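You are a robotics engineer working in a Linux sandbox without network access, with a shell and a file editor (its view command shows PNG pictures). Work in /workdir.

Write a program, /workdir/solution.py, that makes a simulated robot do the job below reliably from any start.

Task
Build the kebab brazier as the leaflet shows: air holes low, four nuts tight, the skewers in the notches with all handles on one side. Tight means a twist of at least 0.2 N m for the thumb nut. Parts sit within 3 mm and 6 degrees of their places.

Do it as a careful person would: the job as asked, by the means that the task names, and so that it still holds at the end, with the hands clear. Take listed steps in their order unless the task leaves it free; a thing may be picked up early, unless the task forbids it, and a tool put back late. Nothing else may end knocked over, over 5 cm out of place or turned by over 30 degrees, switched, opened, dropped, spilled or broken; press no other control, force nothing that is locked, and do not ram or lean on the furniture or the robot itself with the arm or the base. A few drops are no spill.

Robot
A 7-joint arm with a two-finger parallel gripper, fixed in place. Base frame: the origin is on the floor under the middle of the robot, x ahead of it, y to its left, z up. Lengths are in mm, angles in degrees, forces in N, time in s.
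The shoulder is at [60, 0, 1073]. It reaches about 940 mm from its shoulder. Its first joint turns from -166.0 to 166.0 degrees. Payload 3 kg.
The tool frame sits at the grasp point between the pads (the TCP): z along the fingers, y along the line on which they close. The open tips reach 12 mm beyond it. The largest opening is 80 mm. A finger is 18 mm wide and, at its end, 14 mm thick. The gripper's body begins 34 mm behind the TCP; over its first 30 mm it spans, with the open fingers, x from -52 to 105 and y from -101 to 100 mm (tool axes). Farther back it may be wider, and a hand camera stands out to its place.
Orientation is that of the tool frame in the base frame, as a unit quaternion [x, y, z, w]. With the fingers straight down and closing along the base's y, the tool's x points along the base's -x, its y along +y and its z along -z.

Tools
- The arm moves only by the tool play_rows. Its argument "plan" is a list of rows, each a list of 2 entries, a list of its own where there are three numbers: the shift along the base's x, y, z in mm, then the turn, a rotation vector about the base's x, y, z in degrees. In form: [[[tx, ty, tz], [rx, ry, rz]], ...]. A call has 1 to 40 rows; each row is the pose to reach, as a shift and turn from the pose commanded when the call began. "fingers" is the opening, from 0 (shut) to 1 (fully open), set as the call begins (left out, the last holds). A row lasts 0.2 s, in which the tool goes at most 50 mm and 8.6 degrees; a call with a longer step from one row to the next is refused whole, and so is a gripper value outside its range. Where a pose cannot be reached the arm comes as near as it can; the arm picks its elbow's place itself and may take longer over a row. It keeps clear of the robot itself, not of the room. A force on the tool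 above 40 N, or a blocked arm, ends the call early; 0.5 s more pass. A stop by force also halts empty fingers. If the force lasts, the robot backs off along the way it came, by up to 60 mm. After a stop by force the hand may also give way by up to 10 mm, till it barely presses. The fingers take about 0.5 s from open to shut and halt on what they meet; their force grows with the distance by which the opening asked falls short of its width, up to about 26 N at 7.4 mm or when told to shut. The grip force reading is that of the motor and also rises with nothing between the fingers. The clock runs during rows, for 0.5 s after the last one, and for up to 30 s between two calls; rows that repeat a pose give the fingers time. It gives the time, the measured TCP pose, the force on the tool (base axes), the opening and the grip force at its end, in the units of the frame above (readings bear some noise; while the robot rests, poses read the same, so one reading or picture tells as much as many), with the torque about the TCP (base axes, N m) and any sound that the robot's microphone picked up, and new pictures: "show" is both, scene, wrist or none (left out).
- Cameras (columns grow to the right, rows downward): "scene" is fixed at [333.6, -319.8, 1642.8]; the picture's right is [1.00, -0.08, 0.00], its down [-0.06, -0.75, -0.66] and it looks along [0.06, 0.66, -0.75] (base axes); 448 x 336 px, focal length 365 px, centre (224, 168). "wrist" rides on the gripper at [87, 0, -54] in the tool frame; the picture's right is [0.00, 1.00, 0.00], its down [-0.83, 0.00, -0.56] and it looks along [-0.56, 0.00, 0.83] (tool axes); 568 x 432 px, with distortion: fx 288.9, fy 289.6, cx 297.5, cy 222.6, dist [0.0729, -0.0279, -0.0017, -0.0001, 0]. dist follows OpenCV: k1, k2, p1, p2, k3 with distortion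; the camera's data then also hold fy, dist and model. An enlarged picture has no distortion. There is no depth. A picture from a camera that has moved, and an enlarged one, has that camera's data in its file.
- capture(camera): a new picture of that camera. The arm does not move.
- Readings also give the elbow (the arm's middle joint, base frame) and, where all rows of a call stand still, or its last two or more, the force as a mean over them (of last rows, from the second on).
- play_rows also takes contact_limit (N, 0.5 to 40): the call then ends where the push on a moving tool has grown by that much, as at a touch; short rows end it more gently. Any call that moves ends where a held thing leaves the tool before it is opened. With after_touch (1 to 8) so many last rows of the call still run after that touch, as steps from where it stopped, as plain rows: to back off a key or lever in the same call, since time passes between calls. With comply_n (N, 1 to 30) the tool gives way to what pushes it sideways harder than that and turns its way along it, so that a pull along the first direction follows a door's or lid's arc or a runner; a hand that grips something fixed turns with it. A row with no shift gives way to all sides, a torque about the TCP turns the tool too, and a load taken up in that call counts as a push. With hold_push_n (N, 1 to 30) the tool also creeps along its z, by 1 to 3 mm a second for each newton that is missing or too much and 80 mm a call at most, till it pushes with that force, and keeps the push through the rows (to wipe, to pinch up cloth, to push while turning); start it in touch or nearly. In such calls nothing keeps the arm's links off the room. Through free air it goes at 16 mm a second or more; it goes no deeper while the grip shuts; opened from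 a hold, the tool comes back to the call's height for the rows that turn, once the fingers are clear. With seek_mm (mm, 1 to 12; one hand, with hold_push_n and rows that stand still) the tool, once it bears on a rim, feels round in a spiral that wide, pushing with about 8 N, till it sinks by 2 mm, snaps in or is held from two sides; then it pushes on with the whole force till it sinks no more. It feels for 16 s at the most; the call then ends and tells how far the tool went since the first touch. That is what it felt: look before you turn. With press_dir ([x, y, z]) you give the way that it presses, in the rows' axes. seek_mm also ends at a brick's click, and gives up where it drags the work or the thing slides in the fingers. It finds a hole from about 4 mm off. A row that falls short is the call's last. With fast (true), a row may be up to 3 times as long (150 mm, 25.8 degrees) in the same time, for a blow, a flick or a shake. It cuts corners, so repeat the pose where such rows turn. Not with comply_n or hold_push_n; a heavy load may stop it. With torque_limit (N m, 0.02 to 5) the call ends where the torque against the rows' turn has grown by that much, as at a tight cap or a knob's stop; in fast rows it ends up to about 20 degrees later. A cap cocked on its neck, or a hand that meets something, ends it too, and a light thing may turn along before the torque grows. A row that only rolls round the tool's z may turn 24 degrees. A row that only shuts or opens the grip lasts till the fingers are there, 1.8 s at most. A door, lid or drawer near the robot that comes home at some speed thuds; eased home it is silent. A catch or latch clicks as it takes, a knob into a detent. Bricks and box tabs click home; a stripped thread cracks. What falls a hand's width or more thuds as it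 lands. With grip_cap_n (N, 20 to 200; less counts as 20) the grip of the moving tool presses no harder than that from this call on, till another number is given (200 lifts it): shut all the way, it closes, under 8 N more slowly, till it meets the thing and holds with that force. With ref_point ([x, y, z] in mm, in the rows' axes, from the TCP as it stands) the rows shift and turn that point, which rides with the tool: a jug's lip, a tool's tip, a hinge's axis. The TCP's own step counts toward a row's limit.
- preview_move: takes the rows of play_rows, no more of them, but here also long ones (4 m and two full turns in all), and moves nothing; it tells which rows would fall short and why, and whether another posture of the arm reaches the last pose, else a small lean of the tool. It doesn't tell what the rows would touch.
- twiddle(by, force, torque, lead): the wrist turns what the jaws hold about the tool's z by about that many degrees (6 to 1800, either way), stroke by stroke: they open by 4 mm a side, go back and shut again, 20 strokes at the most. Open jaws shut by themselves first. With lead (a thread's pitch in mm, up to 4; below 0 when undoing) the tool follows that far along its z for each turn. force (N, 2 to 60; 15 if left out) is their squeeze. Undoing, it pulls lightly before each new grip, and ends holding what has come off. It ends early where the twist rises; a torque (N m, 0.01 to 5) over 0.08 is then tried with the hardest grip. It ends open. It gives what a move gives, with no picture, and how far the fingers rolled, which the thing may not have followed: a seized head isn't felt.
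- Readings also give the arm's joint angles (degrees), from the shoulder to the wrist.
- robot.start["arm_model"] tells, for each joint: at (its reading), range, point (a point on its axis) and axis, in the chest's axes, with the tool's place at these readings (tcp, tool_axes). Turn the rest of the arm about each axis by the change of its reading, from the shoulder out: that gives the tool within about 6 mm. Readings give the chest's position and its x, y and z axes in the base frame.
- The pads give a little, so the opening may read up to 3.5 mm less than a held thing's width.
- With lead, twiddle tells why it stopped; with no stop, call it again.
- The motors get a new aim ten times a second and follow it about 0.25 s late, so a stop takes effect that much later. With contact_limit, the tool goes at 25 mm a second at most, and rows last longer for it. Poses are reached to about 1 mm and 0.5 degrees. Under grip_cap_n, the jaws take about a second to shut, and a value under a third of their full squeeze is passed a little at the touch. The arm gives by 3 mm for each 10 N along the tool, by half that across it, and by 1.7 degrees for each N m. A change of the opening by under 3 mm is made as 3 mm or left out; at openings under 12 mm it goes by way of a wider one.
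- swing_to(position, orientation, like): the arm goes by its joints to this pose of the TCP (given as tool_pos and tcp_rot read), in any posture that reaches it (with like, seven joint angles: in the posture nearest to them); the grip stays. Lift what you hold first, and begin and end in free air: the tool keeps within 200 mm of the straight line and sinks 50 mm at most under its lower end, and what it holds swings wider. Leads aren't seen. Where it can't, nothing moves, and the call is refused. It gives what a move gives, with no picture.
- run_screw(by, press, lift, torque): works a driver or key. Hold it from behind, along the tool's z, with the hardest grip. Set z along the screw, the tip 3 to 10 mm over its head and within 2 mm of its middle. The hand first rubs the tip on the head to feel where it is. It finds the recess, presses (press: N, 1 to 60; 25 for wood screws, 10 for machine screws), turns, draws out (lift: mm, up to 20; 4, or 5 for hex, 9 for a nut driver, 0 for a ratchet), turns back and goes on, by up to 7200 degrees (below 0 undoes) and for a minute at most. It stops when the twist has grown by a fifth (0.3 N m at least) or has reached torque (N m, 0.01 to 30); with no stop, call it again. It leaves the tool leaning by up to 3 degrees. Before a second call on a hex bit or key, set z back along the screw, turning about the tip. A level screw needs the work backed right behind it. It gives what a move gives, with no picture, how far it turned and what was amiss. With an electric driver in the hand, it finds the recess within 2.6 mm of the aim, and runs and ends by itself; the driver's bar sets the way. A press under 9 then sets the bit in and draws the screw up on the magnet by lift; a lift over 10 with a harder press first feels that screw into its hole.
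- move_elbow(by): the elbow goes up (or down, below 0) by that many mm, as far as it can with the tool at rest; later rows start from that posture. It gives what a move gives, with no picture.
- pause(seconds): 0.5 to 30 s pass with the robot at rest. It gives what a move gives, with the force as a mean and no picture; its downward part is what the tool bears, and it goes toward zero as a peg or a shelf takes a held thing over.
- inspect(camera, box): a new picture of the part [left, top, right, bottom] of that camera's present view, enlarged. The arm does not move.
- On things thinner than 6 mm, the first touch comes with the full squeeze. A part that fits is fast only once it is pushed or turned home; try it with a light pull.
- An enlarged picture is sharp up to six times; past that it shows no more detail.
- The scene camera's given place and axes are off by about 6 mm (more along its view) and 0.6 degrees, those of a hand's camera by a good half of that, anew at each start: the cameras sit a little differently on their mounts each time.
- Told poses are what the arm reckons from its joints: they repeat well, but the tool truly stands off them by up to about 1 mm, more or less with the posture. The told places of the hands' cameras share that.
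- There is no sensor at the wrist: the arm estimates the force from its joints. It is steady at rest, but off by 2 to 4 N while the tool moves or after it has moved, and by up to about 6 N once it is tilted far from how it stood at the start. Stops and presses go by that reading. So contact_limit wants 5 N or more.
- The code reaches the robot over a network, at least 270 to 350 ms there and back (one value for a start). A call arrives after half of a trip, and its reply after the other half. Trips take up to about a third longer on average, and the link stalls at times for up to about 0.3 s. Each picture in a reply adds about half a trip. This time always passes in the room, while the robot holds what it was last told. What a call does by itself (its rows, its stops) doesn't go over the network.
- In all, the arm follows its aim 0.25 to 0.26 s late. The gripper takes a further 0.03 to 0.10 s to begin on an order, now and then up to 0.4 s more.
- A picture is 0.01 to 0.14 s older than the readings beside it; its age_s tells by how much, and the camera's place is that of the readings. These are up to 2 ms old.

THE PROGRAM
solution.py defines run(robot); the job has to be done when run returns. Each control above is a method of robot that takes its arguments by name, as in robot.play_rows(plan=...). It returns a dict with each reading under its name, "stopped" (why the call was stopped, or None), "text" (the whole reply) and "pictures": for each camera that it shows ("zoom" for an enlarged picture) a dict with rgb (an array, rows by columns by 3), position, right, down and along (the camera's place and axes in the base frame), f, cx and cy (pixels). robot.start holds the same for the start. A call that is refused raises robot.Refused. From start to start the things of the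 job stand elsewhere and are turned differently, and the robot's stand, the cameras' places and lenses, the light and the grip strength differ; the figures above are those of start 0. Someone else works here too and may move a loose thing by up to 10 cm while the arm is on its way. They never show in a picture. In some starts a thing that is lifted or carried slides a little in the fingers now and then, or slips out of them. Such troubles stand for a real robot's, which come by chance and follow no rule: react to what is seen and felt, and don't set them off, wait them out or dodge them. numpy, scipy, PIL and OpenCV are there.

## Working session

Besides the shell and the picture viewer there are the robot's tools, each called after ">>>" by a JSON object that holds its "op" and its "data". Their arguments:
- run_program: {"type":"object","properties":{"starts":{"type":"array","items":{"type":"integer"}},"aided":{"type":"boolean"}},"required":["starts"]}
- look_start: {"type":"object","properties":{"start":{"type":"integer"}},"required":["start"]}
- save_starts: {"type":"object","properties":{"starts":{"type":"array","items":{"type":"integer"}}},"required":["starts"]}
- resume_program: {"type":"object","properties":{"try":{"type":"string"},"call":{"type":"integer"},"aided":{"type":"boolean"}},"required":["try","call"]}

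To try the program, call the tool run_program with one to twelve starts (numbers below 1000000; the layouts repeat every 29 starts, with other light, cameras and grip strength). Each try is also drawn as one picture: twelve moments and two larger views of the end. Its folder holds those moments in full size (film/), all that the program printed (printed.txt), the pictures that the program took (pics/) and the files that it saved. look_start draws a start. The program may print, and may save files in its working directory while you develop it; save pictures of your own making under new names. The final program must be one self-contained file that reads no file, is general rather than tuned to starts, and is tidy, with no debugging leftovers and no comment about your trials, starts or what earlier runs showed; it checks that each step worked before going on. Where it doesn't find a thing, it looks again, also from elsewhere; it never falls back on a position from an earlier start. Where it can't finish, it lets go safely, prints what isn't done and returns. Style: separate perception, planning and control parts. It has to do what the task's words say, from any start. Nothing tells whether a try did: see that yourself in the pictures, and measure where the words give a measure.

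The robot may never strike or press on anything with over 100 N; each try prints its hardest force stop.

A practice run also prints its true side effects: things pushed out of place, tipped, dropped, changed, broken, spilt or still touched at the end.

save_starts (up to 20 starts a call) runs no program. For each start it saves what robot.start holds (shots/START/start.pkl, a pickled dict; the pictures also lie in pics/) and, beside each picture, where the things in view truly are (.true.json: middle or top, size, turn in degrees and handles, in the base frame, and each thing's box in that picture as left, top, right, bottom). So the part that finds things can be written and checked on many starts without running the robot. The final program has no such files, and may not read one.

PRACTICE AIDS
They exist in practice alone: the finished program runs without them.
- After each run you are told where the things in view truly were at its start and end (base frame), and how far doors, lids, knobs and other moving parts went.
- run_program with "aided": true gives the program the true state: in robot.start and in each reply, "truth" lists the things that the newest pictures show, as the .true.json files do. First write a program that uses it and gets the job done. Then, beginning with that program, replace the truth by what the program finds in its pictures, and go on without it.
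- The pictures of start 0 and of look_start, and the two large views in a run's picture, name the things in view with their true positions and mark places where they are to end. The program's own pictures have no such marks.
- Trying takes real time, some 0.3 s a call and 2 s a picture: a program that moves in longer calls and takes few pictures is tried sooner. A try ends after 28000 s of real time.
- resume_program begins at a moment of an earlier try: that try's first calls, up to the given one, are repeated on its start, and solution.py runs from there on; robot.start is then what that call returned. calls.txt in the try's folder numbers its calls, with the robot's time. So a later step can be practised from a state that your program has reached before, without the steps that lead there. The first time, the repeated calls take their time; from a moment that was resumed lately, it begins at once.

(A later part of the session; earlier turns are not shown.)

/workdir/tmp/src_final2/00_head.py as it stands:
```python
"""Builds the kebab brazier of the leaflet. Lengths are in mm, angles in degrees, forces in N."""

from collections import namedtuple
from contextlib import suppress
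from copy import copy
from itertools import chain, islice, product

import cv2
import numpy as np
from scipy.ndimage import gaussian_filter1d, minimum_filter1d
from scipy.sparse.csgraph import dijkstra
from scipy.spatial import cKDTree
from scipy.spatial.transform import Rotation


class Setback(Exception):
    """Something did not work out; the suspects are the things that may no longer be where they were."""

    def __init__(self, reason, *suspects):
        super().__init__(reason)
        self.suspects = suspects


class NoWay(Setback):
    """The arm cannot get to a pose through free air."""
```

```bash
cd /workdir; cat src/60_planner.py
```

```text
# ----------------------------------------------------------------------------
# Planning: which thing to take, how, and by what way
# ----------------------------------------------------------------------------

Hold = namedtuple("Hold", "frame tool opening cost")
Plan = namedtuple("Plan", "action thing grip pick place outcome cost")
SEAT, PARK, TURN, TOW, DRAG, TIGHTEN = "seat", "park", "turn", "tow", "drag", "tighten"
APPROACH = 40.0


def first(options):
    return next(filter(None, options), None)


def backed(tool, length):
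    """Where the hand comes from on its way to a grip: from above, or along its fingers if it leans far over."""
    back = UP if lean_of(tool) < 47 else -tool[:3, 2]
    return pose(length * unit(back - (back @ tool[:3, 1]) * tool[:3, 1])) @ tool


def is_under(lower, upper):
    return np.linalg.norm((upper - lower)[:2, 3]) < 2


def swept(plan, *holds):
    """The room that the hand and the thing take up at some holds of a plan."""
    load = plan.thing.kind.solid.at(inverse(plan.grip.tool))
    return Solid.union((HAND_BODY + finger_solid(hold.opening) + load).at(backed(hold.tool, length))
                       for hold in holds for length in (0, APPROACH))


class Obstacles:
    """The table and the things on it."""

    HORIZON = 15.0

    def __init__(self, scene, *without):
        self.clouds = [np.ascontiguousarray(thing.skin.T) for thing in scene.things if thing not in without]
        self.lows = np.array([cloud.min(1) for cloud in self.clouds]) - self.HORIZON
        self.highs = np.array([cloud.max(1) for cloud in self.clouds]) + self.HORIZON
        self.table = scene.table

    def gap(self, solid, with_table=True):
        corners = np.vstack(solid.corners())
        low, high = corners.min(0), corners.max(0)
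        gaps = [self.HORIZON, low[2] - self.table if with_table else np.inf]
        for index in np.flatnonzero(np.all((self.lows < high) & (self.highs > low), axis=1)):
            cloud = self.clouds[index]
            near = np.all((cloud > low[:, None] - self.HORIZON) & (cloud < high[:, None] + self.HORIZON), axis=0)
            gaps.append(solid.gap(cloud[:, near]))
        return min(gaps)


class TableMap:
    """How far each spot lies from the nearest thing, and how far within the ground that is known to be table."""

    CELL = 4.0

    def __init__(self, scene, *without):
        self.table = scene.table
        self.origin = scene.ground.min(0) - 10 * self.CELL
        inside = np.zeros(((scene.ground.max(0) - self.origin) / self.CELL + 10).astype(int)[::-1], np.uint8)
        cv2.fillConvexPoly(inside, np.int32(self.cells(scene.ground)), 1)
        free = np.ones_like(inside)
        taken = np.int32(self.cells(np.hstack(Obstacles(scene, *without).clouds).T))
        taken = taken[np.all((taken >= 0) & (taken < inside.shape[::-1]), axis=1)]
        free[taken[:, 1], taken[:, 0]] = 0
        self.rooms = cv2.distanceTransform(free, cv2.DIST_L2, 3) * self.CELL * inside
        self.depths = cv2.distanceTransform(inside, cv2.DIST_L2, 3) * self.CELL

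    def cells(self, points):
        return (points[..., :2] - self.origin) / self.CELL

    def room(self, points):
        return sample(self.rooms, self.cells(points))

    def depth(self, points):
        return sample(self.depths, self.cells(points))

    def free_spots(self, stride):
        spots = np.argwhere(self.rooms[::stride, ::stride] > 15)[:, ::-1] * stride * self.CELL + self.origin
        return np.c_[spots, np.full(len(spots), self.table)]


class Planner:
    CRUISE = 135.0
    HANDLING = 6.0
    AWKWARD = 20.0
    TOW_LIMIT = 40.0
    LEANS = (0, 2.5, -2.5, 5, -5, 7.5, -7.5)
    PICK_SLACKS = (20.0, 15.0, 10.0)
    RELEASE_SLACKS = (13.0, 9.0)

    def __init__(self, kinematics, scene):
        self.kinematics = kinematics
        self.scene = scene

    def aloft(self, tool, load=NOTHING):
        """The pose straight over another in which hand and load clear all that stands on the table."""
        solid = (HAND_BODY + finger_solid(40) + load).at(tool)
        return shift(z=self.scene.table + max(self.CRUISE, self.scene.top + 15) - lowest(solid)) @ tool

    def is_handy(self, tool):
        """Whether a pose is worth trying at all."""
        return (lean_of(tool) < 92 and roll_of(tool) < 42 and self.kinematics.slack(tool) > 0
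                and lowest(HAND_BODY.at(tool)) > self.scene.table + 3)

    def strain(self, tool):
        """How near a pose takes the arm to its limits; None if beyond them."""
        joints = self.kinematics.solve(tool)
        if joints is None:
            return None
        return (3 * ramp(self.kinematics.leeway(joints), 3 * Kinematics.JOINT_MARGIN, 0).sum() + abs(joints[2]) / 15
                + 5 * ramp(self.kinematics.slack(tool), 15, 0))

    def try_hold(self, kind, frame, grip, obstacles, slacks):
        """The hand on a thing that lies at a pose, if it gets there and away again."""
        tool = frame @ grip.tool
        if not self.is_handy(tool):
            return None
        ready = backed(tool, APPROACH)
        body = obstacles.gap(Solid.union(HAND_BODY.at(each) for each in (tool, backed(tool, 25), shift(z=60) @ ready)))
        if body < 3:
            return None
        way = [tool, backed(tool, 25), shift(z=30) @ ready]
        gaps = {slack: obstacles.gap(Solid.union(finger_solid(grip.width + slack).at(each) for each in way))
                for slack in slacks}
        slack = max(slacks, key=lambda each: min(gaps[each], each / 2) + each / 100)
        if gaps[slack] < 0.5 - grip.sink:
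            return None
        load = kind.solid.at(inverse(grip.tool))
        tops = [self.aloft(each, load) for each in ([tool] if is_under(tool, ready) else [tool, ready])]
        body = min(body, *(obstacles.gap(HAND_BODY.at(top)) for top in tops))
        strains = [self.strain(each) for each in [tool] + tops] if body >= 3 else [None]
        if None in strains:
            return None
        cost = (max(strains) + 12 * ramp(body, 11, 3) ** 2 + 12 * ramp(gaps[slack], 4.5, 0.5) ** 2
                + 6 * ramp(lean_of(tool), 47, 90) + roll_of(tool) / 10)
        return Hold(frame, tool, grip.width + slack, cost)

    def hold(self, kind, frame, grip, obstacles, slacks, leans=(0,)):
        """The best hold on any of a thing's twins; a plate may lean a little in its slot."""
        best = None
        for lean, twin in product(leans, kind.twins(frame)):
            leaning = twin @ turn(x=lean)
            if (best is None or best.cost > max(abs(lean), 0.5)) and (not lean or tilt_of(leaning) < 7.5):
                hold = self.try_hold(kind, leaning, grip, obstacles, slacks)
                if hold is not None and (best is None or hold.cost + abs(lean) < best.cost):
                    best = hold._replace(cost=hold.cost + abs(lean))
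        return best

    def pick(self, thing, grip, obstacles):
        """The best hold on a thing as it lies. The jaws square up a rail on its side, or a plate that is pinched."""
        frame, roll = thing.pose, np.degrees(np.arctan2(thing.pose[2, 1], thing.pose[2, 2]))
        squaring = turn(x=90 * np.sign(roll) - roll)
        if thing.kind is RAIL and abs(roll) > 90:
            frame = frame @ about((0, 7 * np.sign(roll), 3), squaring)
        elif grip.sink and abs(abs(roll) - 90) < 14:
            frame = frame @ about((0, 0, 60 * (abs(roll) > 90)), squaring)
        slotted = thing.carrier is not None and thing.carrier.kind is RACK and tilt_of(frame) < 12
        hold = self.hold(thing.kind, frame, grip, obstacles, self.PICK_SLACKS, self.LEANS if slotted else (0,))
        doubt = (8 * sum(grip is failed for failed in thing.failed_grips)
                 + 30 * (thing.kind is SKEWER and thing.fallen and grip.width > 10))
        return hold and hold._replace(cost=hold.cost + doubt)

    def righting(self, plate):
        """Grips and holds on a leaning plate that stand it up about its lower edge as the jaws close."""
        roll = np.degrees(np.arctan2(plate.pose[2, 1], plate.pose[2, 2]))
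        if plate.kind not in PLATES or not 12 < abs(roll) < 75:
            return []
        around, rest, picks = Obstacles(self.scene), Obstacles(self.scene, plate), []
        for grip, way in product(RIGHTING_GRIPS, (0, 12, 24, 34)):
            frame = plate.pose @ turn(x=-np.clip(roll, -way, way))
            slack = min(2 * plate.kind.size[2] * np.sin(np.radians(way)) + 20, 76)
            hold = self.hold(plate.kind, frame, grip, around, [slack])
            closing = Solid.union(finger_solid(opening) for opening in spaced(0, slack, 13))
            if hold is not None and rest.gap(closing.at(hold.tool)) > 2:
                picks.append((grip, hold._replace(cost=hold.cost + way / 6)))
        return picks

    def direct(self, thing):
        """The best way to take a thing straight to a free seat, or None."""
        around, rest, best = Obstacles(self.scene), Obstacles(self.scene, thing), None
        seats = self.free_seats(thing.kind, [other for other in self.scene.loose(thing.kind) if other is not thing])
        for grip in sorted(GRIPS[thing.kind], key=lambda each: each.cost):
            if best is not None and grip.cost + 2 >= best.cost:
                break
            pick = self.pick(thing, grip, around) if grip.exact else None
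            for rank, seat in enumerate(seats if pick else ()):
                cost = grip.cost + pick.cost + 5 * rank
                if best is None or cost < best.cost:
                    place = self.hold(thing.kind, seat, grip, rest, self.RELEASE_SLACKS)
                    if place is not None and (best is None or cost + place.cost < best.cost):
                        outcome = Thing(thing.kind, place.frame, self.scene.base)
                        best = Plan(SEAT, thing, grip, pick, place, outcome, cost + place.cost)
        return best

    def free_seats(self, kind, waiting=()):
        """The seats that are still empty, those farthest from the waiting things first."""
        return sorted(self.scene.vacant(kind),
                      key=lambda seat: -min((distance(seat, thing.pose) for thing in waiting), default=0))

    def slack_nuts(self):
        return [nut for nut in self.scene.of_kind(NUT) if nut.carrier is self.scene.base and not nut.tight]

    def is_open(self, step):
        return bool(self.scene.vacant(step) or step is NUT and self.slack_nuts())

    def first_open(self, last):
        """The first step up to another that is not done, or None."""
        return first(step for step in STEPS[:STEPS.index(last) + 1] if self.is_open(step))

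    def next_move(self, step):
        """The next thing to do toward a step, or None if the arm can get at none of its things."""
        begun = len(self.scene.vacant(step)) < len(SEATS[step])
        loose = self.scene.loose(step)
        return (first(map(self.tightening, self.slack_nuts())) or self.tidying(step)
                or not begun and (self.clearing(step) or self.towing(step)) or self.seating(step)
                or first(map(self.aside, loose)) or self.towing(step) or self.freeing(loose))

    def seating(self, step):
        """What to put in next: an easy thing, and one near the base before the work is in its way."""
        return min(filter(None, map(self.direct, self.scene.loose(step))), default=None,
                   key=lambda plan: plan.cost + 50 * self.is_covered(plan.thing)
                   + distance(plan.thing.pose, self.scene.base.pose) / 25)

    def tightening(self, nut):
        hold = self.hold(NUT, nut.pose, GRIPS[NUT][0], Obstacles(self.scene, nut), self.RELEASE_SLACKS)
        return hold and Plan(TIGHTEN, nut, GRIPS[NUT][0], hold, hold, nut, hold.cost)

    def tidying(self, step):
        """A way to take up what has fallen: a thing of this step, or any that lies on the work."""
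        def taking(thing):
            return thing.kind is step and self.direct(thing) or self.aside(thing)

        inside = [thing for thing in self.scene.loose(*STEPS) if self.scene.is_over_base(thing)]
        return (first(map(taking, inside)) or first(map(self.unblocking, inside))
                or first(taking(thing) for thing in self.scene.loose(step) if thing.fallen and thing not in inside))

    def freeing(self, things):
        """A way to make room at one of some things that the hand cannot take as they lie."""
        return (first(self.unblocking(thing, last_resort=False) or self.dragging(thing) for thing in things)
                or first(map(self.unblocking, things)))

    def unblocking(self, thing, last_resort=True):
        """A way to set aside what keeps the hand from a thing; for a plate, as a last resort, the seated ones too."""
        near = [other for other in self.scene.of_kind(*STEPS)
                if other is not thing and other.solid.gap(thing.skin.T) < 110]
        loose = [other for other in near if other.carrier is not self.scene.base]
        choices = [[other] for other in loose] + [loose] * (len(loose) > 1)
        if last_resort and thing.kind in PLATES:
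            walls = [other for other in near if other not in loose and other.kind in PLATES]
            choices += [loose + [wall] for wall in walls] + [loose + walls] * (len(walls) > 1)
        for gone in choices:
            planner = self.supposing(gone)
            freed = planner.direct(thing) or planner.aside(thing) or last_resort and planner.dragging(thing)
            rooms = [swept(freed, freed.pick, freed.place), swept(freed, freed.pick)] if freed else []
            plan = first(self.aside(other, keep_clear=room) for room in rooms for other in gone
                         if room.gap(other.skin.T) < 6)
            if plan is not None:
                return plan
        return None

    def presses(self, thing):
        """Grips and holds with the tips of the shut fingers on a thing's middle."""
        around, picks = Obstacles(self.scene), []
        for yaw, pitch in product(range(0, 360, 20), (0, 15, -15, 30, -30, 42)):
            tool = downward(thing.centre + 70 * UP, yaw, pitch)
            tool = pose(tool[:3, 3] - transform(tool, (-9 * np.sign(pitch), 0, 12))) @ tool
            for _ in range(8):
                tool = shift(z=1 - finger_solid(0).at(tool).gap(thing.skin.T)) @ tool
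            grip = Grip(inverse(thing.pose) @ tool, 0, abs(pitch) / 5, False, 2.5)
            picks.append((grip, self.try_hold(thing.kind, thing.pose, grip, around, [0])))
        return sorted(((grip, pick) for grip, pick in picks if pick), key=lambda entry: entry[0].cost + entry[1].cost)

    def drags(self, thing):
        """The ways to slide a thing with the fingertips onto open table where the hand can take it, the short first."""
        chart, rest, picks = TableMap(self.scene, thing), Obstacles(self.scene, thing), self.presses(thing)
        lying = laid_down(self.scene, thing.kind, thing.pose)
        footprint, gliding = spread_out(transform(lying, thing.kind.skin), 30), thing.solid.at(shift(z=5))
< truncated lines 281-294 >
...ip.cost + pick.cost + onward + length / 10)
                    break

    def dragging(self, thing):
        return min(islice(self.drags(thing), 8), default=None, key=lambda plan: plan.cost)

    def supposing(self, gone=(), added=()):
        return Planner(self.kinematics, self.scene.supposing(gone, added))

    def at_step(self, kind):
        """A planner for the time when the steps before one are done."""
        earlier = STEPS[:STEPS.index(kind)]
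        return self.supposing(self.scene.loose(*earlier), [Thing(each, seat, self.scene.base) for each in earlier
                                                           for seat in self.free_seats(each)])

    def outlook(self, thing):
        """What it will cost to take a thing straight to its seat, as the last of its step."""
        others = [other for other in self.scene.loose(thing.kind) if other is not thing]
        seats = self.free_seats(thing.kind, [thing])[:len(others)]
        seated = [Thing(thing.kind, seat, self.scene.base) for seat in seats]
        plan = self.at_step(thing.kind).supposing(others, seated).direct(thing)
        return np.inf if plan is None else plan.cost

    def prospect(self, thing, rank=np.inf):
        """The same, with halts below a rank on the way if need be."""
        cost = self.outlook(thing)
        plan = self.aside(thing, rank) if cost == np.inf and (thing.fallen or thing.carrier is None) else None
        return cost if plan is None else plan.cost + self.HANDLING

    def clearing(self, step):
        """A way to move a thing that the work of a step would hem in, or None."""
        later, stuck = STEPS[STEPS.index(step) + 1:], []
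        for thing in self.scene.loose(*later):
            if thing.carrier is None and self.scene.base.solid.gap(thing.skin.T) < 130:
                cost = self.outlook(thing)
                now = self.aside(thing) if cost > self.AWKWARD else None
                if now is not None and now.cost + self.HANDLING < cost:
                    then = self.at_step(later[0]).aside(thing)
                    if then is None or then.cost > now.cost + 4:
                        return now
                elif cost == np.inf and self.is_walled_in(thing):
                    stuck.append(thing)
        return self.freeing(stuck)

    def is_walled_in(self, thing):
        """Whether, when its turn comes, the hand could not take a thing even with all other loose things gone."""
        others = [other for other in self.scene.loose(*STEPS) if other is not thing]
        return not self.at_step(thing.kind).supposing(others).aside(thing)

    def berths(self, thing, stance, count=14):
        """Some free spots on the table for a thing in a stance, the roomiest first."""
        chart = TableMap(self.scene, thing)
        spots = chart.free_spots(3)
        away = np.linalg.norm((spots - self.scene.base.centre)[:, :2], axis=1)
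        radii = np.linalg.norm((spots - self.kinematics.shoulder)[:, :2], axis=1)
        appeal = (40 * ramp(away, 120, 240) - np.maximum(np.abs(radii - 590) - 110, 0)
                  - 50 * ramp(chart.depth(spots), 70, 0))
        footprint = spread_out(transform(stance, thing.kind.skin), 30)
        yaws = np.arange(0, 360 / min(thing.kind.folds, 4) if tilt_of(stance) < 1 else 360, 22.5)
        rooms = np.array([chart.room(spots[:, None] + transform(turn(z=yaw), footprint)).min(1) for yaw in yaws])
        worth = np.where(rooms > 14, np.minimum(rooms, 60) + appeal, -np.inf)
        for _ in range(count):
            way, spot = np.unravel_index(worth.argmax(), worth.shape)
            if np.isinf(worth[way, spot]):
                return
            yield level_pose(*spots[spot], yaws[way])
            alike, near = np.abs(wrap(yaws - yaws[way])) < 50, np.linalg.norm(spots - spots[spot], axis=1) < 50
            worth[np.ix_(alike, near)] = -np.inf

    def sites(self, thing, stop, crowded=False):
        """The spots for a halt, the most promising first. In a crowded rack a plate may stand out over an end."""
        if stop.site is TABLE:
            return self.berths(thing, stop.release)
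        if stop.site is WALLS:
            walls = [each for each in self.scene.riders(self.scene.base) if each.kind in PLATES]
            bearers = [self.scene.base] + walls
            spots = [level_pose(0, y, FLOOR + 60, yaw) for y, yaw in product((0, 12, -12), (0, 180)) if len(walls) == 4]
        else:
            room = (RACK.size[0] - np.ptp(transform(stop.release, thing.kind.skin)[:, 0])) / 2 - 5
            xs = [*(spaced(-room, room, 45) if room > 5 else [0]), *both(RACK.size[0] / 2 - 18) * crowded]
            bearers = [self.scene.rack]
            spots = [level_pose(x, SLOT_PITCH * slot, SLOT_FLOOR, yaw)
                     for x, slot, yaw in product(xs, (-1, 0, 1), (0, 180))]
        others = Obstacles(self.scene, thing, *bearers)
        spots = [spot for spot in (bearers[0].pose @ spot for spot in spots)
                 if others.gap(thing.kind.solid.at(spot @ stop.release), with_table=False) > 6]
        return sorted(spots, key=lambda spot: self.kinematics.radius(spot[:3, 3]))

    def aside(self, thing, rank=np.inf, keep_clear=NOTHING):
        """A way to set a thing down, turned over if need be, that brings it nearer to its seat; or None."""
        around = Obstacles(self.scene)
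        picks = [(grip, self.pick(thing, grip, around)) for grip in GRIPS[thing.kind]] + self.righting(thing)
        picks = sorted(((grip, pick) for grip, pick in picks if pick), key=lambda entry: entry[0].cost + entry[1].cost)
        return first(self.halting(thing, picks, stop, keep_clear)
                     for stop in HALTS[thing.kind] if picks and stop.rank < rank)

    def halting(self, thing, picks, stop, keep_clear):
        """The best way to one kind of halt with one of some picks, or None."""
        kind, rest, best = thing.kind, Obstacles(self.scene, thing), None
        plain = stop is HALTS[kind][0] and stop.site is TABLE
        for spot in self.sites(thing, stop, keep_clear is not NOTHING and not stop.rank):
            if keep_clear.gap(transform(spot @ stop.rest, kind.skin).T) < 8:
                continue
            usable = [(grip, pick) for grip, pick in picks
                      if any(self.is_handy(twin @ grip.tool) for twin in kind.twins(spot @ stop.release))][:24]
            places = [(grip, pick, self.hold(kind, spot @ stop.release, grip, rest, self.RELEASE_SLACKS))
                      for grip, pick in usable]
            ways = [(grip.cost + pick.cost + place.cost, grip, pick, place) for grip, pick, place in places if place]
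            cost, grip, pick, place = min(ways, default=(np.inf, None, None, None), key=lambda way: way[0])
            if cost < (np.inf if best is None else best.cost):
                outcome = Thing(kind, place.frame if plain else spot @ stop.rest,
                                self.scene.rack if stop.site is SLOT else None)
                outcome.fallen = not plain
                onward = self.supposing([thing], [outcome]).prospect(outcome, stop.rank)
                if cost + onward < (np.inf if best is None else best.cost):
                    best = Plan(PARK if plain else TURN, thing, grip, pick, place, outcome, cost + onward)
                    if cost + onward < usable[0][0].cost + usable[0][1].cost + (6 if plain else 20 + 30 * stop.rank):
                        break
        return best

    def refuges(self, thing, tool):
        """Where a thing can be set down that is held with the tool at a pose on it, and the carrier there."""
        kind, rack, obstacles = thing.kind, self.scene.rack, Obstacles(self.scene)
        grip = min(GRIPS[kind], key=lambda each: distance(each.tool, tool) + angle(each.tool, tool))._replace(tool=tool)
        was = Thing(kind, thing.stand)
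        if is_slotted(was, rack):
            homes = [(rack.pose @ in_slot(kind, inverse(rack.pose) @ was.pose), SLOT)]
        else:
            homes = [] if self.scene.is_over_base(was) else [(was.pose, TABLE)]
        halts = ((spot @ stop.release, stop.site) for stop in HALTS[kind] for spot in self.sites(thing, stop))
        for frame, site in chain(homes, halts):
            leans = self.LEANS[:5] if site is SLOT else (0,)
            hold = self.hold(kind, frame, grip, obstacles, self.RELEASE_SLACKS, leans)
            if hold is not None:
                yield hold, rack if site is SLOT else None

    def towing(self, step):
        """A way to draw the rack nearer by one of its plates, if it stands too far or in the way; or None."""
        rack = self.scene.rack
        plates = [plate for plate in self.scene.riders(rack) if tilt_of(plate.pose) < 12]
        wanted = [thing for thing in self.scene.loose(step)
                  if rack.solid.gap(thing.skin.T) < 100 and self.prospect(thing) > (25 if thing in plates else 60)]
        if not wanted:
            return None
        limit = self.TOW_LIMIT - distance(rack.pose, rack.home)
        inward = -rack.pose[:3, 1] * np.sign(rack.pose[:3, 1] @ (rack.centre - self.kinematics.shoulder))
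        around, rest = Obstacles(self.scene), Obstacles(self.scene, rack, *plates)
        firm = Obstacles(self.scene, rack, *plates, *self.scene.loose(GRATE, RAIL))
        picks = [(plate, grip, self.pick(plate, grip, around)) for plate, grip in product(plates, TOW_GRIPS)]
        plans = []
        for length in np.arange(10, limit + 1, 5):
            pull = pose(inward * length)
            if firm.gap(rack.solid.at(pull), with_table=False) < 3:
                break
            moved = Thing(RACK, pull @ rack.pose)
            riders = {plate: Thing(plate.kind, pull @ plate.pose, moved) for plate in plates}
            planner = self.supposing([rack, *plates], [moved, *riders.values()])
            onward = max(planner.prospect(riders.get(thing, thing)) for thing in wanted)
            onward += length / 5 + 8 * (rest.gap(rack.solid.at(pull), with_table=False) < 3)
            for plate, grip, pick in picks if onward < np.inf else ():
                place = pick and self.try_hold(plate.kind, pull @ pick.frame, grip, rest, self.RELEASE_SLACKS)
                if place:
                    lever = abs((plate.centre - rack.centre) @ rack.pose[:3, 0])
                    plans.append(Plan(TOW, plate, grip, pick, place, riders[plate],
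                                      grip.cost + pick.cost + onward + lever / 3))
        return min(plans, default=None, key=lambda plan: plan.cost)

    def is_covered(self, thing):
        """Whether another thing lies over it."""
        over = Solid.union(thing.solid.grown(-2).at(shift(z=height)) for height in (12, 24, 36))
        return any(over.contains(other.skin).any() for other in self.scene.things
                   if other is not thing and other.kind not in (BASE, RACK, REST, LEAFLET)
                   and np.linalg.norm(other.centre - thing.centre) < 250)

    def route(self, joints, goal, load, opening):
        """The stops of a way through free air."""
        hand, obstacles = HAND_BODY + finger_solid(opening) + load, Obstacles(self.scene)
        start = self.kinematics.forward(joints)
        needed = min(10.0, obstacles.gap(hand.at(start)) - 2, obstacles.gap(hand.at(goal)) - 2)

        def is_free(stops):
            postures = [joints] + [self.kinematics.solve(stop) for stop in stops]
            if any(posture is None for posture in postures):
                return False
            return all(obstacles.gap(hand.at(tool)) >= needed for before, after in zip(postures, postures[1:])
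                       for tool in self.kinematics.way(before, after, 5))

        def drawn_in(tool, rise):
            inward = max(self.kinematics.radius(tool[:3, 3]) - 580, 0) * heading(self.kinematics.azimuth(tool[:3, 3]))
            return pose(rise * UP - inward) @ tool

        for stops in ([goal], [drawn_in(goal, 40), goal], [drawn_in(start, 40), goal],
                      *[[drawn_in(start, rise), drawn_in(goal, rise), goal] for rise in (40, 110, 190)]):
            if is_free(stops):
                return stops
        raise NoWay("there is no free way for the arm")

    def safe_line(self, start, end, width):
        """The corners of a line that keeps a load over bare table, well within its edges and off the other things."""
        chart = TableMap(self.scene)
        spots = np.vstack([end, start, chart.free_spots(12)])[:, :2]
        steps = spots[None] - spots[:, None]
        points = spots[:, None, None] + steps[:, :, None] * spaced(0.02, 0.98, 0.04)[:, None]
        radii = np.linalg.norm(points - self.kinematics.shoulder[:2], axis=-1)
        risks = (1 + 6 * ramp(chart.depth(points), 80, 0) + 5 * ramp(chart.room(points) - width / 2, 35, 0)
                 + 8 * ramp(np.abs(radii - 560), 170, 230))
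        onward = dijkstra(risks.mean(2) * np.linalg.norm(steps, axis=2) + 30, indices=0, return_predecessors=True)[1]
        line = [1]
        while line[-1]:
            line.append(onward[line[-1]])
        return spots[line]

    def low_way(self, joints, goal, load, opening):
        """Close-set poses that carry a load to a goal no higher than need be; None if there is no such way."""
        corners, last = np.vstack(load.corners()), self.kinematics.solve(goal)
        if last is None:
            return None
        middle, reach = corners.mean(0), np.linalg.norm(corners, axis=1).max()
        hand, obstacles = HAND_BODY + finger_solid(opening), Obstacles(self.scene)
        swaying = hand + load.grown(5 + reach / 16)
        start = self.kinematics.forward(joints)
        line = self.safe_line(transform(start, middle), transform(goal, middle), min(reach, 100))
        run = np.r_[0, np.cumsum(np.linalg.norm(np.diff(line, axis=0), axis=1))]
        way = []
        for share in spaced(0, 1, 1 / max(run[-1] / 20, np.abs(last - joints).max() / 4, 1)):
            spot = np.array([*(np.interp(share * run[-1], run, column) for column in line.T), self.scene.table])
            tool = self.kinematics.forward(joints + share * (last - joints))
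            tool = turn(z=self.kinematics.azimuth(spot) - self.kinematics.azimuth(transform(tool, middle))) @ tool
            tool = self.aloft(pose(spot - transform(tool, middle)) @ tool, load)
            if obstacles.gap((hand + load).at(tool)) < 8:
                return None
            while obstacles.gap(swaying.at(shift(z=-8) @ tool)) >= 12:
                tool = shift(z=-8) @ tool
            way.append(tool)
        heights = np.array([tool[2, 3] for tool in way])
        heights[[0, -1]] = np.maximum(heights[[0, -1]], (start[2, 3], goal[2, 3]))
        apart = np.abs(np.subtract.outer(*2 * [np.arange(len(way))]))
        eased = np.max(heights - 24 * np.maximum(apart - 1, 0), axis=1)
        way = [shift(z=height - tool[2, 3]) @ tool for tool, height in zip(way, eased)]
        return way if all(self.kinematics.solve(tool) is not None for tool in way[::3]) else None
```

```bash
cd /workdir; cat tmp/w10.py; echo ------; cat tmp/w4.py; echo -----; grep -n "def downward" -A12 src/10_geometry.py; grep -n "def yaw_of" -A6 src/10_geometry.py; grep -n "def fit_pose" -A62 src/30_camera.py; grep -n "SKEWER" src/20_parts.py src/55_grips.py src/45_scene.py src/00_head.py; grep -n TOLERANCE src/*.py
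```

```text
import sys,time,json,glob; sys.path.insert(0,'/workdir/dev')
from rec import *
st=pickle.load(open('/workdir/runs/060_start225/state577.pkl','rb')); B=st['things'][0][1]; Bi=inverse(B); k=load_state('060_start225',577).kinematics
def tool(f):
    c=json.load(open(f)); cam=pose(c['position'],Rotation.from_matrix(np.array([c['right'],c['down'],c['along']]).T).as_matrix()); return cam@inverse(st['mount'])
for n in (579,586,588,596,608):
    try: h=tool(f'/workdir/runs/059_start225/pics/{n}_wrist.json'); print(n,transform(Bi,h[:3,3]),round(yaw_of(Bi@h)),round(lean_of(h),1),k.solve(h))
    except FileNotFoundError: pass
R=Rec('060_start225')
for n in (543,545,553,564,603): h=R.shots[n]['tool']; print(n,transform(Bi,h[:3,3]),round(yaw_of(Bi@h)),round(lean_of(h),1),k.solve(h))
------
import sys,time,glob,re; sys.path.insert(0,'/workdir/dev')
from rec import *
rows=[]
for pat in sys.argv[1:]:
  for d in sorted(glob.glob(f'/workdir/runs/{pat}_start*')):
    try: R=Rec(d.split('/')[-1])
    except Exception as e: continue
    T={}
    for x in R.d['shots'][-4:]:
        for t in x['truth'] or []: T[t['name'],tuple(np.round(np.array(t['centre'])/8))]=t
    posts=[t['centre'] for t in T.values() if t['name']=='corner post']; rails=[t for t in T.values() if t['name']=='notched rail']
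    if len(posts)!=4: continue
    c=np.mean(posts,0); P=np.array(posts)-c; u=np.linalg.svd(P[:,:2])[2][0]; u=u*np.sign(u[0]); B=level_pose(*c,np.degrees(np.arctan2(u[1],u[0])))
    txt=open(d+'/out.txt').read(); out=[]
    for t in T.values():
        if 'skewer' in t['name']:
            p=transform(inverse(B),t['centre']); n=round(p[0]/38)
            m=[m for m in re.finditer(r'PLAN #\d+ seat skewer \[(.*?)\] -> \[(.*?)\] w(\d+) x(-?\d+) p(-?\d+) r(\d+)>p(-?\d+)[^\n]*\n(.*?)(?=PLAN|END)',txt,re.S) if abs(float(m.group(2).split()[0])-38*n)<5]
            if not m: continue
            m=m[-1]; z=float(m.group(1).split()[2])
            rows.append((p[1]+24,z,int(m.group(3)),int(m.group(4)),int(m.group(5)),int(m.group(7)),'ROLLFLAT' in m.group(8),t['centre'][2],t.get('tilt'),p[0]-38*n))
A=np.array(rows,float); print('outliers',A[np.abs(A[:,0])>6]); A=A[np.abs(A[:,0])<=6]
for name,sel in (('rest',A[:,1]>21),('table',A[:,1]<=21),('handle',A[:,2]>10),('blade',A[:,2]<10),('rubbed',A[:,6]>0),('not rubbed',A[:,6]==0)):
    if sel.any(): print(name,sel.sum(),'mean %.2f sd %.2f min %.1f max %.1f'%(A[sel,0].mean(),A[sel,0].std(),A[sel,0].min(),A[sel,0].max()),'z',np.unique(A[sel,7]),'tilt',np.unique(A[sel,8]),'across %.1f'%np.abs(A[sel,9]).max())
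H=A[A[:,2]>10]
for lo,hi in ((-50,-10),(-10,-3),(-3,3),(3,10),(10,50)):
    s=(H[:,4]>=lo)&(H[:,4]<hi)
    if s.any(): print('pick pitch',lo,hi,s.sum(),'%.2f %.2f'%(H[s,0].mean(),H[s,0].std()))
for lo,hi in ((-50,-10),(-10,-3),(-3,3),(3,10),(10,50)):
    s=(H[:,5]>=lo)&(H[:,5]<hi)
    if s.any(): print('place pitch',lo,hi,s.sum(),'%.2f %.2f'%(H[s,0].mean(),H[s,0].std()))
print(np.histogram(A[:,0],np.arange(-4,4.1,1)))
-----
100:def downward(position, yaw, pitch=0.0, roll=0.0):
101-    """Tool pose with the fingers down and the camera toward yaw; pitch raises the camera."""
102-    return level_pose(*position, yaw) @ turn(x=180) @ turn(x=roll) @ turn(y=pitch)
103-
104-
105-def box(xs, ys, zs):
106-    return np.array([(x, y, z) for x in xs for y in ys for z in zs], float)
107-
108-
109-def lathe(*rings, centre=(0, 0), sides=24):
110-    """A convex solid of revolution about z, from (radius, z) rings."""
111-    angles = np.arange(sides) * 2 * np.pi / sides
112-    return np.vstack([np.c_[centre[0] + radius * np.cos(angles), centre[1] + radius * np.sin(angles),
70:def yaw_of(frame):
71-    return bearing(frame[:3, 0])
72-
73-
74-def tilt_of(frame):
75-    return float(np.degrees(np.arccos(np.clip(frame[2, 2], -1, 1))))
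76-
189:def fit_pose(views, features, guess, spread, search, pivot=np.eye(4), others=NOTHING):
190-    """Refine a thing's pose from its outlines.
191-
192-    spread is the expected error of the guess along and about the axes of pivot (a frame on the
193-    thing), 0 where it is exact. search is how far off, in mm, the outline may lie at first.
194-    """
195-    spread = np.asarray(spread, float)
196-    free = spread > 0
197-
198-    def moved(values):
199-        step = np.zeros(6)
200-        step[free] = values
201-        return guess @ pivot @ nudge(step) @ inverse(pivot)
202-
203-    def errors(values):
204-        frame = moved(values)
205-        return np.concatenate([edge_errors(view, camera @ frame, edges)
206-                               for view, camera, (edges, _) in zip(views, cameras, matches)])
207-
208-    cameras = [inverse(view.pose) for view in views]
209-    grains = [view.pixel_size(transform(guess, pivot[:3, 3])) for view in views]
210-    finest = min(grains, default=1.0)
211-    values = np.zeros(free.sum())
212-    for reach in np.geomspace(max(search / finest, 3.0), 2.5, 2 + int(np.log2(1 + search / finest))):
213-        matches = [match_outline(view, features, moved(values), max(reach * finest / grain, 2.5), others)
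214-                   for view, grain in zip(views, grains)]
215-        tried = sum(count for _, count in matches)
216-        if sum(len(edges.points) for edges, _ in matches) < 6:
217-            return Fit(guess, 0, tried)
218-        values = robust_solve(errors, values, spread[free], max(0.55 * reach, 0.8))
219-    return Fit(moved(values), int(np.sum(np.abs(errors(values)) < max(1.2, 0.7 / finest))), tried)
src/20_parts.py:172:BASE, POST, GRATE, RAIL, NUT, SKEWER = base_kind(), post_kind(), grate_kind(), rail_kind(), nut_kind(), skewer_kind()
src/20_parts.py:180:SKEWER_OFFSET = 24.0
src/20_parts.py:187:         SKEWER: [level_pose(NOTCH_PITCH * notch, -SKEWER_OFFSET, POST_TOP + 9, 90) for notch in range(-2, 3)]}
src/55_grips.py:55:         SKEWER: grips(16, [(-70, -6, 0), (-90, -6, 5), (-105, -6, 10)], PITCHES, (0, 10, -10, 20, -20), (0, 180))
src/55_grips.py:74:         SKEWER: [halt(SKEWER, 0, SKEWER.stances[0])],
src/45_scene.py:5:STOCK = {BASE: 1, GRATE: 1, RAIL: 2, RACK: 1, REST: 1, POST: 4, NUT: 4, LEAFLET: 1, SKEWER: 5}
src/45_scene.py:189:        if kind is SKEWER:
src/20_parts.py:14:TOLERANCE = 3.0
src/90_builder.py:87:            elif thing.kind is SKEWER and distance(fit.pose, thing.pose) > TOLERANCE:
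```

```bash
cd /workdir; cat dev/tail_log.py; cat dev/rec.py; ls runs | tail -30
```

```text
import pickle, time, traceback, sys
LOG=open('out.txt','w'); REC=dict(shots=[],events=[]); G={}
np.set_printoptions(suppress=True,precision=1,linewidth=220)
def P(*a): print('%4.0f'%G.get('clock',0),*a,file=LOG,flush=True)
NAMES={'post':'corner post','rail':'notched rail','grate':'coal grate','skewer':'short skewer','long plate':'long plate','short plate':'short plate','nut':'thumb nut'}
def terr(kind,frame):
    T=[t for t in G.get('truth') or [] if t['name']==NAMES.get(kind.name)]
    if not T: return ''
    c=transform(frame,kind.middle); t=min(T,key=lambda t:np.linalg.norm(c-t['centre']))
    return 'ERR %s yaw %.1f tilt %.0f/%s'%(c-t['centre'],wrap(yaw_of(frame)-t['yaw']-(90 if kind is SKEWER else 0),360/kind.folds),tilt_of(frame),t.get('tilt'))
def six(a,b):
    d=inverse(a)@b; return np.r_[d[:3,3],rotation_between(np.eye(4),d)]
class Spy:
    def __init__(s,r): s.r=r; s.start=r.start; s.Refused=r.Refused; s.n=0
    def __getattr__(s,name):
        f=getattr(s.r,name)
        def call(**k):
            s.n+=1; rep=f(**k); G['clock']=rep.get('clock',G.get('clock',0)); G['n']=s.n; G['rep']=rep
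            if name in('capture','inspect'): G['truth']=rep.get('truth')
            if name=='twiddle': P('  twiddle',k,'rolled',rep.get('fingers rolled'),'z %.1f'%(rep['tool_pos'][2]-740),rep['stopped'])
            elif rep.get('stopped') and 'contact_limit' not in k: P('  STOP',name,rep['stopped'],np.array(rep['tool_pos']))
            if 'thud' in rep['text'] or 'crack' in rep['text']: P('  SOUND',[l for l in rep['text'].split('\n') if 'thud' in l or 'crack' in l])
            return rep
        return call
def wrapm(cls,name,before=None,after=None):
    f=getattr(cls,name) if isinstance(cls,type) else globals()[name]
    def g(*a,**k):
        if before: before(*a,**k)
        r=f(*a,**k)
        if after: after(r,*a,**k)
        return r
    if isinstance(cls,type): setattr(cls,name,g)
    else: globals()[name]=g
def snap(sc): return [(t.kind.name,t.pose.copy(),t.carrier and t.carrier.kind.name) for t in sc.things]
def ev(what,thing,fit,sc=None,**k): REC['events'].append(dict(what=what,shot=len(REC['shots'])-1,kind=thing.kind.name,guess=thing.pose.copy(),fit=tuple(fit),scene=sc and snap(sc),**k))
def pitch(t): return round(np.degrees(np.arctan2(t[2,0],-t[2,2])))
def pd(p): return 'w%d x%d p%d r%d>p%d r%d t%d'%(p.grip.width,p.grip.tool[0,3],pitch(p.pick.tool),roll_of(p.pick.tool),pitch(p.place.tool),roll_of(p.place.tool),tilt_of(p.place.frame))
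def state(sc,eye):
    T=sc.things+sc.lost
    return dict(things=snap(sc),lost=[(t.kind.name,t.pose,None) for t in sc.lost],extra=[dict(fallen=t.fallen,tight=t.tight,home=t.home) for t in T],ground=sc.ground,table=sc.table,corr=eye.correction,bal=eye.balance,mount=eye.mount)
def on_shot(r,eye,*a):
    G['eye']=eye; REC['shots'].append(dict(n=G['n'],pic={k:v for k,v in r.picture.items() if k!='rgb'},tool=r.tool,opening=r.opening,truth=G.get('truth')))
def on_plan(h,p):
    pickle.dump(state(h.scene,h.eye),open('state%d.pkl'%G['n'],'wb'))
    Bi=inverse(h.scene.base.pose); G['Bi']=Bi
    P('PLAN #%d'%G['n'],p.action,p.thing.kind.name,transform(Bi,p.thing.pose[:3,3]).round(),'->',transform(Bi,p.place.frame[:3,3]).round(),pd(p),'cost %.0f'%p.cost,'open',p.pick.opening,p.place.opening)
def on_look(b,t):
    st=state(b.scene,b.eye); st['suspect']=(t.kind.name,t.pose,t.fallen,b.scene.things.index(t) if t in b.scene.things else None); pickle.dump(st,open('state%d.pkl'%G['n'],'wb'))
def on_review(sc,views,t):
    REC.setdefault('reviews',[]).append(dict(shots=[s['n'] for s in REC['shots'][-len(views):]],scene=snap(sc),lost=[(x.kind.name,x.pose) for x in sc.lost],suspect=(t.kind.name,t.pose.copy(),sc.things.index(t) if t in sc.things else None),ground=sc.ground)); G['quiet']=True; P('REVIEW #%d'%G['n'],t.kind.name)
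def on_settle(r,sc,t,frame,views):
    G['truth']=[x for s in REC['shots'][-len(views):] for x in s['truth'] or []]
    P('  FOUND',t.kind.name,transform(inverse(sc.base.pose),t.centre).round(),'tilt %.0f'%tilt_of(t.pose),t.carrier and t.carrier.kind.name,terr(t.kind,t.pose))
wrapm(Eye,'shoot',after=on_shot)
wrapm(Handler,'carry_out',before=on_plan)
wrapm(None,'track_standing',after=lambda r,sc,t,v,s,held=None:(ev('standing',t,r,sc,held=held and (held.frames,held.halves)),P('  chk' if G.get('quiet') else '  see #%d'%G['n'],t.kind.name,'%d/%d'%r[1:],six(t.pose,r.pose)[[0,1,3,5]],terr(t.kind,r.pose))))
for _n in('track_base','track_holder'): wrapm(None,_n,after=lambda r,sc,c,v,g,held=NOTHING,asides=():(ev('base',c,r,sc,held=(held.frames,held.halves)),P('  '+c.kind.name,'#%d'%G['n'],'%d/%d'%r[1:],six(c.pose,r.pose)[[0,1,5]])))
wrapm(None,'review',before=on_review,after=lambda r,sc,v,t:(G.update(quiet=False),sc.lost and P('  LOST',[x.kind.name for x in sc.lost],[(x['centre'],x.get('tilt')) for s in REC['shots'][-len(v):][:1] for x in s['truth'] or [] if x['name']==NAMES[sc.lost[0].kind.name]])))
wrapm(None,'settle',after=on_settle)
wrapm(None,'seek_fallen',after=lambda r,sc,k,*a:P('  seek',k.name,'%d/%d'%r[1:]))
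wrapm(Builder,'look_into',before=on_look)
wrapm(None,'track_held',after=lambda r,sc,t,v,tool,*a:(ev('held',t,r),P('  held #%d'%G['n'],'%d/%d'%r[1:],six(tool,r.pose@inverse(t.pose)@tool),terr(t.kind,r.pose))))
wrapm(Handler,'inspect',before=lambda h,t:P('  inspect',terr(t.kind,t.pose)))
wrapm(Handler,'lower',after=lambda r,h,tool,push:P('  lower',push,'gap %.1f'%r,'F',np.array(G['rep']['wrist_force']),'o',h.arm.opening,(h.arm.stopped or '')[:30]))
wrapm(Arm,'feel',after=lambda r,a,w:P('  feel',G['rep'].get('the tool went since the first touch'),(a.stopped or '')[17:70]))
wrapm(Handler,'grasp',after=lambda r,h,p:P('  grasped',h.arm.opening))
_adv=Builder.advance
def _advance(b,step):
    try: _adv(b,step)
    except Setback as s:
        P('SETBACK #%d'%G['n'],s,[transform(inverse(b.scene.base.pose),t.centre).round() for t in s.suspects[:2]]); raise
Builder.advance=_advance
wrapm(Handler,'put_down',before=lambda h:P('PUTDOWN #%d'%G['n'],h.held.kind.name))
wrapm(Handler,'let_go',before=lambda h:P('LETGO #%d'%G['n'],h.held.kind.name))
wrapm(None,'has_swung',after=lambda r,*a:r and P('  swung'))
def final_report(sc,T):
    Bi=inverse(sc.base.pose); out=[]
    for kind in STEPS:
        for t in T or []:
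            if t['name']==NAMES[kind.name]:
                c=transform(Bi,t['centre']); e=min((c-transform(s,kind.middle) for s in SEATS[kind]),key=np.linalg.norm); out.append('%s %.1f t%s'%(kind.name[:5],np.linalg.norm(e),t.get('tilt')))
    P('FINAL',out)
plain_run=run
def run(robot):
    t0=time.process_time()
    try: plain_run(Spy(robot))
    except Exception: P(traceback.format_exc()); raise
    finally:
        P('END cpu %.0f'%(time.process_time()-t0))
        if 'eye' in G: REC.update(corr=G['eye'].correction,bal=G['eye'].balance)
        REC['start']={k:v for k,v in robot.start.items()}; pickle.dump(REC,open('rec.pkl','wb'))
_build=Builder.build
def _logged_build(b):
    try: _build(b)
    except Setback: raise
    except Exception: P('Error',traceback.format_exc()); raise
Builder.build=_logged_build
wrapm(Handler,'roll_flat',before=lambda h,t:P('  ROLLFLAT',terr(t.kind,t.pose)))
wrapm(Arm,'rub',after=lambda r,a,w:P('  rub',w,np.array(G['rep']['wrist_force']),'z %.1f'%(a.pose[2,3]-740),a.stopped))
wrapm(Handler,'roll_flat',after=lambda r,h,t:P('  flat',r,'gap0 %.1f'%(t.pose[2,3]+14.5-740)))
_route=Planner.route
def _logged_route(pl,joints,goal,load,opening):
    try: return _route(pl,joints,goal,load,opening)
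    except NoWay:
        P('  NOWAY #%d'%G['n'],joints,pl.kinematics.solve(goal),goal[:3,3],'slack %.1f'%pl.kinematics.slack(goal))
        pickle.dump(dict(state(pl.scene,G['eye']),joints=joints,goal=goal,load=(load.frames,load.halves),opening=opening),open('state9%d.pkl'%G['n'],'wb')); raise
Planner.route=_logged_route
import sys; sys.path.insert(0,'/workdir/dev')
from off import *
from PIL import Image
KINDS={k.name:k for k in (BASE,POST,GRATE,RAIL,NUT,SKEWER,LONG_PLATE,SHORT_PLATE,RACK,REST,LEAFLET)}
NAMES['nut']='thumb nut'
class Rec:
    def __init__(s,run):
        s.dir=f'/workdir/runs/{run}'; s.d=pickle.load(open(s.dir+'/rec.pkl','rb')); s.shots={x['n']:x for x in s.d['shots']}; s.events=s.d['events']
        for e in s.events: e['n']=s.d['shots'][e['shot']]['n']
    def shot(s,n):
        import glob
        x=s.shots[n]; F=sorted((g for g in glob.glob(s.dir+'/pics/*.png') if '/000_' not in g),key=lambda g:int(g.split('/')[-1].split('_')[0])); f=F[len(F)-len(s.shots)+list(s.shots).index(n)]
        return Shot(dict(x['pic'],rgb=np.array(Image.open(f).convert('RGB'))),x['tool'],x['opening'])
    def view(s,n):
        x=s.shot(n); return View(x.picture,s.d['corr'],s.d['bal'],finger_solid(x.opening).at(x.tool))
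    def scene(s,e):
        th=[Thing(KINDS[k],p) for k,p,c in e['scene']]; sc=Scene(th[0].pose); sc.things=th; sc.base=th[0]
        for t,(k,p,c) in zip(th,e['scene']): t.carrier=c and [u for u in th if u.kind.name==c][0]
        return sc
def wide(sc,g):
    if len(g)==4: return g
    back=transform(inverse(sc.base.pose),np.c_[g,np.zeros(len(g))])[:,1].max()
    return transform(sc.base.pose,[(-688,back,0),(688,back,0),(688,-263,0),(-688,-263,0)])[:,:2]
def review_case(R,i):
    r=R.d['reviews'][i]; sc=R.scene(r); sc.ground=wide(sc,r['ground']); sc.lost=[Thing(KINDS[k],p) for k,p in r['lost']]
    k,p,j=r['suspect']; t=sc.things[j] if j is not None else next((x for x in sc.lost if np.allclose(x.pose,p)),None) or Thing(KINDS[k],p)
    if j is None: t.fallen=True
    return sc,[R.view(n) for n in r['shots']],t,[x for n in r['shots'] for x in R.shots[n]['truth'] or []]
def load_state(run,call):
    st=pickle.load(open(f'/workdir/runs/{run}/state{call}.pkl','rb')); start=pickle.load(open(f'/workdir/runs/{run}/rec.pkl','rb'))['start']
    th=[Thing(KINDS[k],p) for k,p,c in st['things']]; sc=Scene(th[0].pose); sc.things=th; sc.base=th[0]; sc.ground=wide(sc,st['ground']); sc.table=st['table']
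    for t,(k,p,c) in zip(th,st['things']): t.carrier=c and [u for u in th if u.kind.name==c][0]
    for t,extra in zip(th,st.get('extra',[])): t.__dict__.update(extra)
    return Planner(Kinematics(start),sc)
def plan_view(sc,out='/workdir/tmp/a.png',extra=(),k=1.0):
    pts=np.vstack([t.skin for t in sc.things])[:,:2]; lo=np.minimum(pts.min(0),0)-40; hi=pts.max(0)+40; im=np.full((*((hi-lo)*k).astype(int)[::-1],3),255,np.uint8)
    px=lambda p:np.int32(np.c_[p[:,0]-lo[0],hi[1]-p[:,1]]*k)
    for r in (500,650,800): cv2.circle(im,tuple(px(np.array([[60,0]]))[0].tolist()),int(r*k),(200,200,200))
    for s,col in [(t.solid,(0,0,255) if t.fallen else (0,0,0)) for t in sc.things]+[(e,(255,0,0)) for e in extra]:
        for c in s.corners(): cv2.polylines(im,[cv2.convexHull(px(c))],True,col)
    if out: cv2.imwrite(out,im)
    return im
def survey_case(run):
    import re
    R=Rec(run); first=int(re.search(r'(?:PLAN|SETBACK) #(\d+)',open(R.dir+'/out.txt').read()).group(1))
    ns=[n for n in R.shots if n<=first]; st=pickle.load(open(f'{R.dir}/state{first}.pkl','rb'))
    truth={}
    for n in ns:
        for t in R.shots[n]['truth'] or []: truth[t['name'],tuple(np.round(t['centre']))]=t
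    return R,[R.view(n) for n in ns],st,list(truth.values())
def any_survey(run):
    if run[:3] in('018','019'):
        corr,bal,B,things,st=pickle.load(open(f'/workdir/tmp/scene{run.split("start")[-1]}.pkl','rb'))
        shots=[Shot(*s) for s in pickle.load(open(f'/workdir/runs/{run}/survey.pkl','rb'))['shots']]
        return [View(x.picture,corr,bal,finger_solid(x.opening).at(x.tool)) for x in shots],B,st['truth']
    R,vs,st,T=survey_case(run); return vs,st['things'][0][1],T
056_start22
056_start23
056_start24
056_start25
056_start26
056_start27
056_start28
057_start224
057_start227
057_start228
057_start229
057_start24
057_start25
058_start11
058_start15
058_start18
058_start24
058_start9
059_start223
059_start225
059_start226
059_start230
059_start231
059_start241
059_start245
059_start249
059_start256
059_start257
060_start225
060_start226
```

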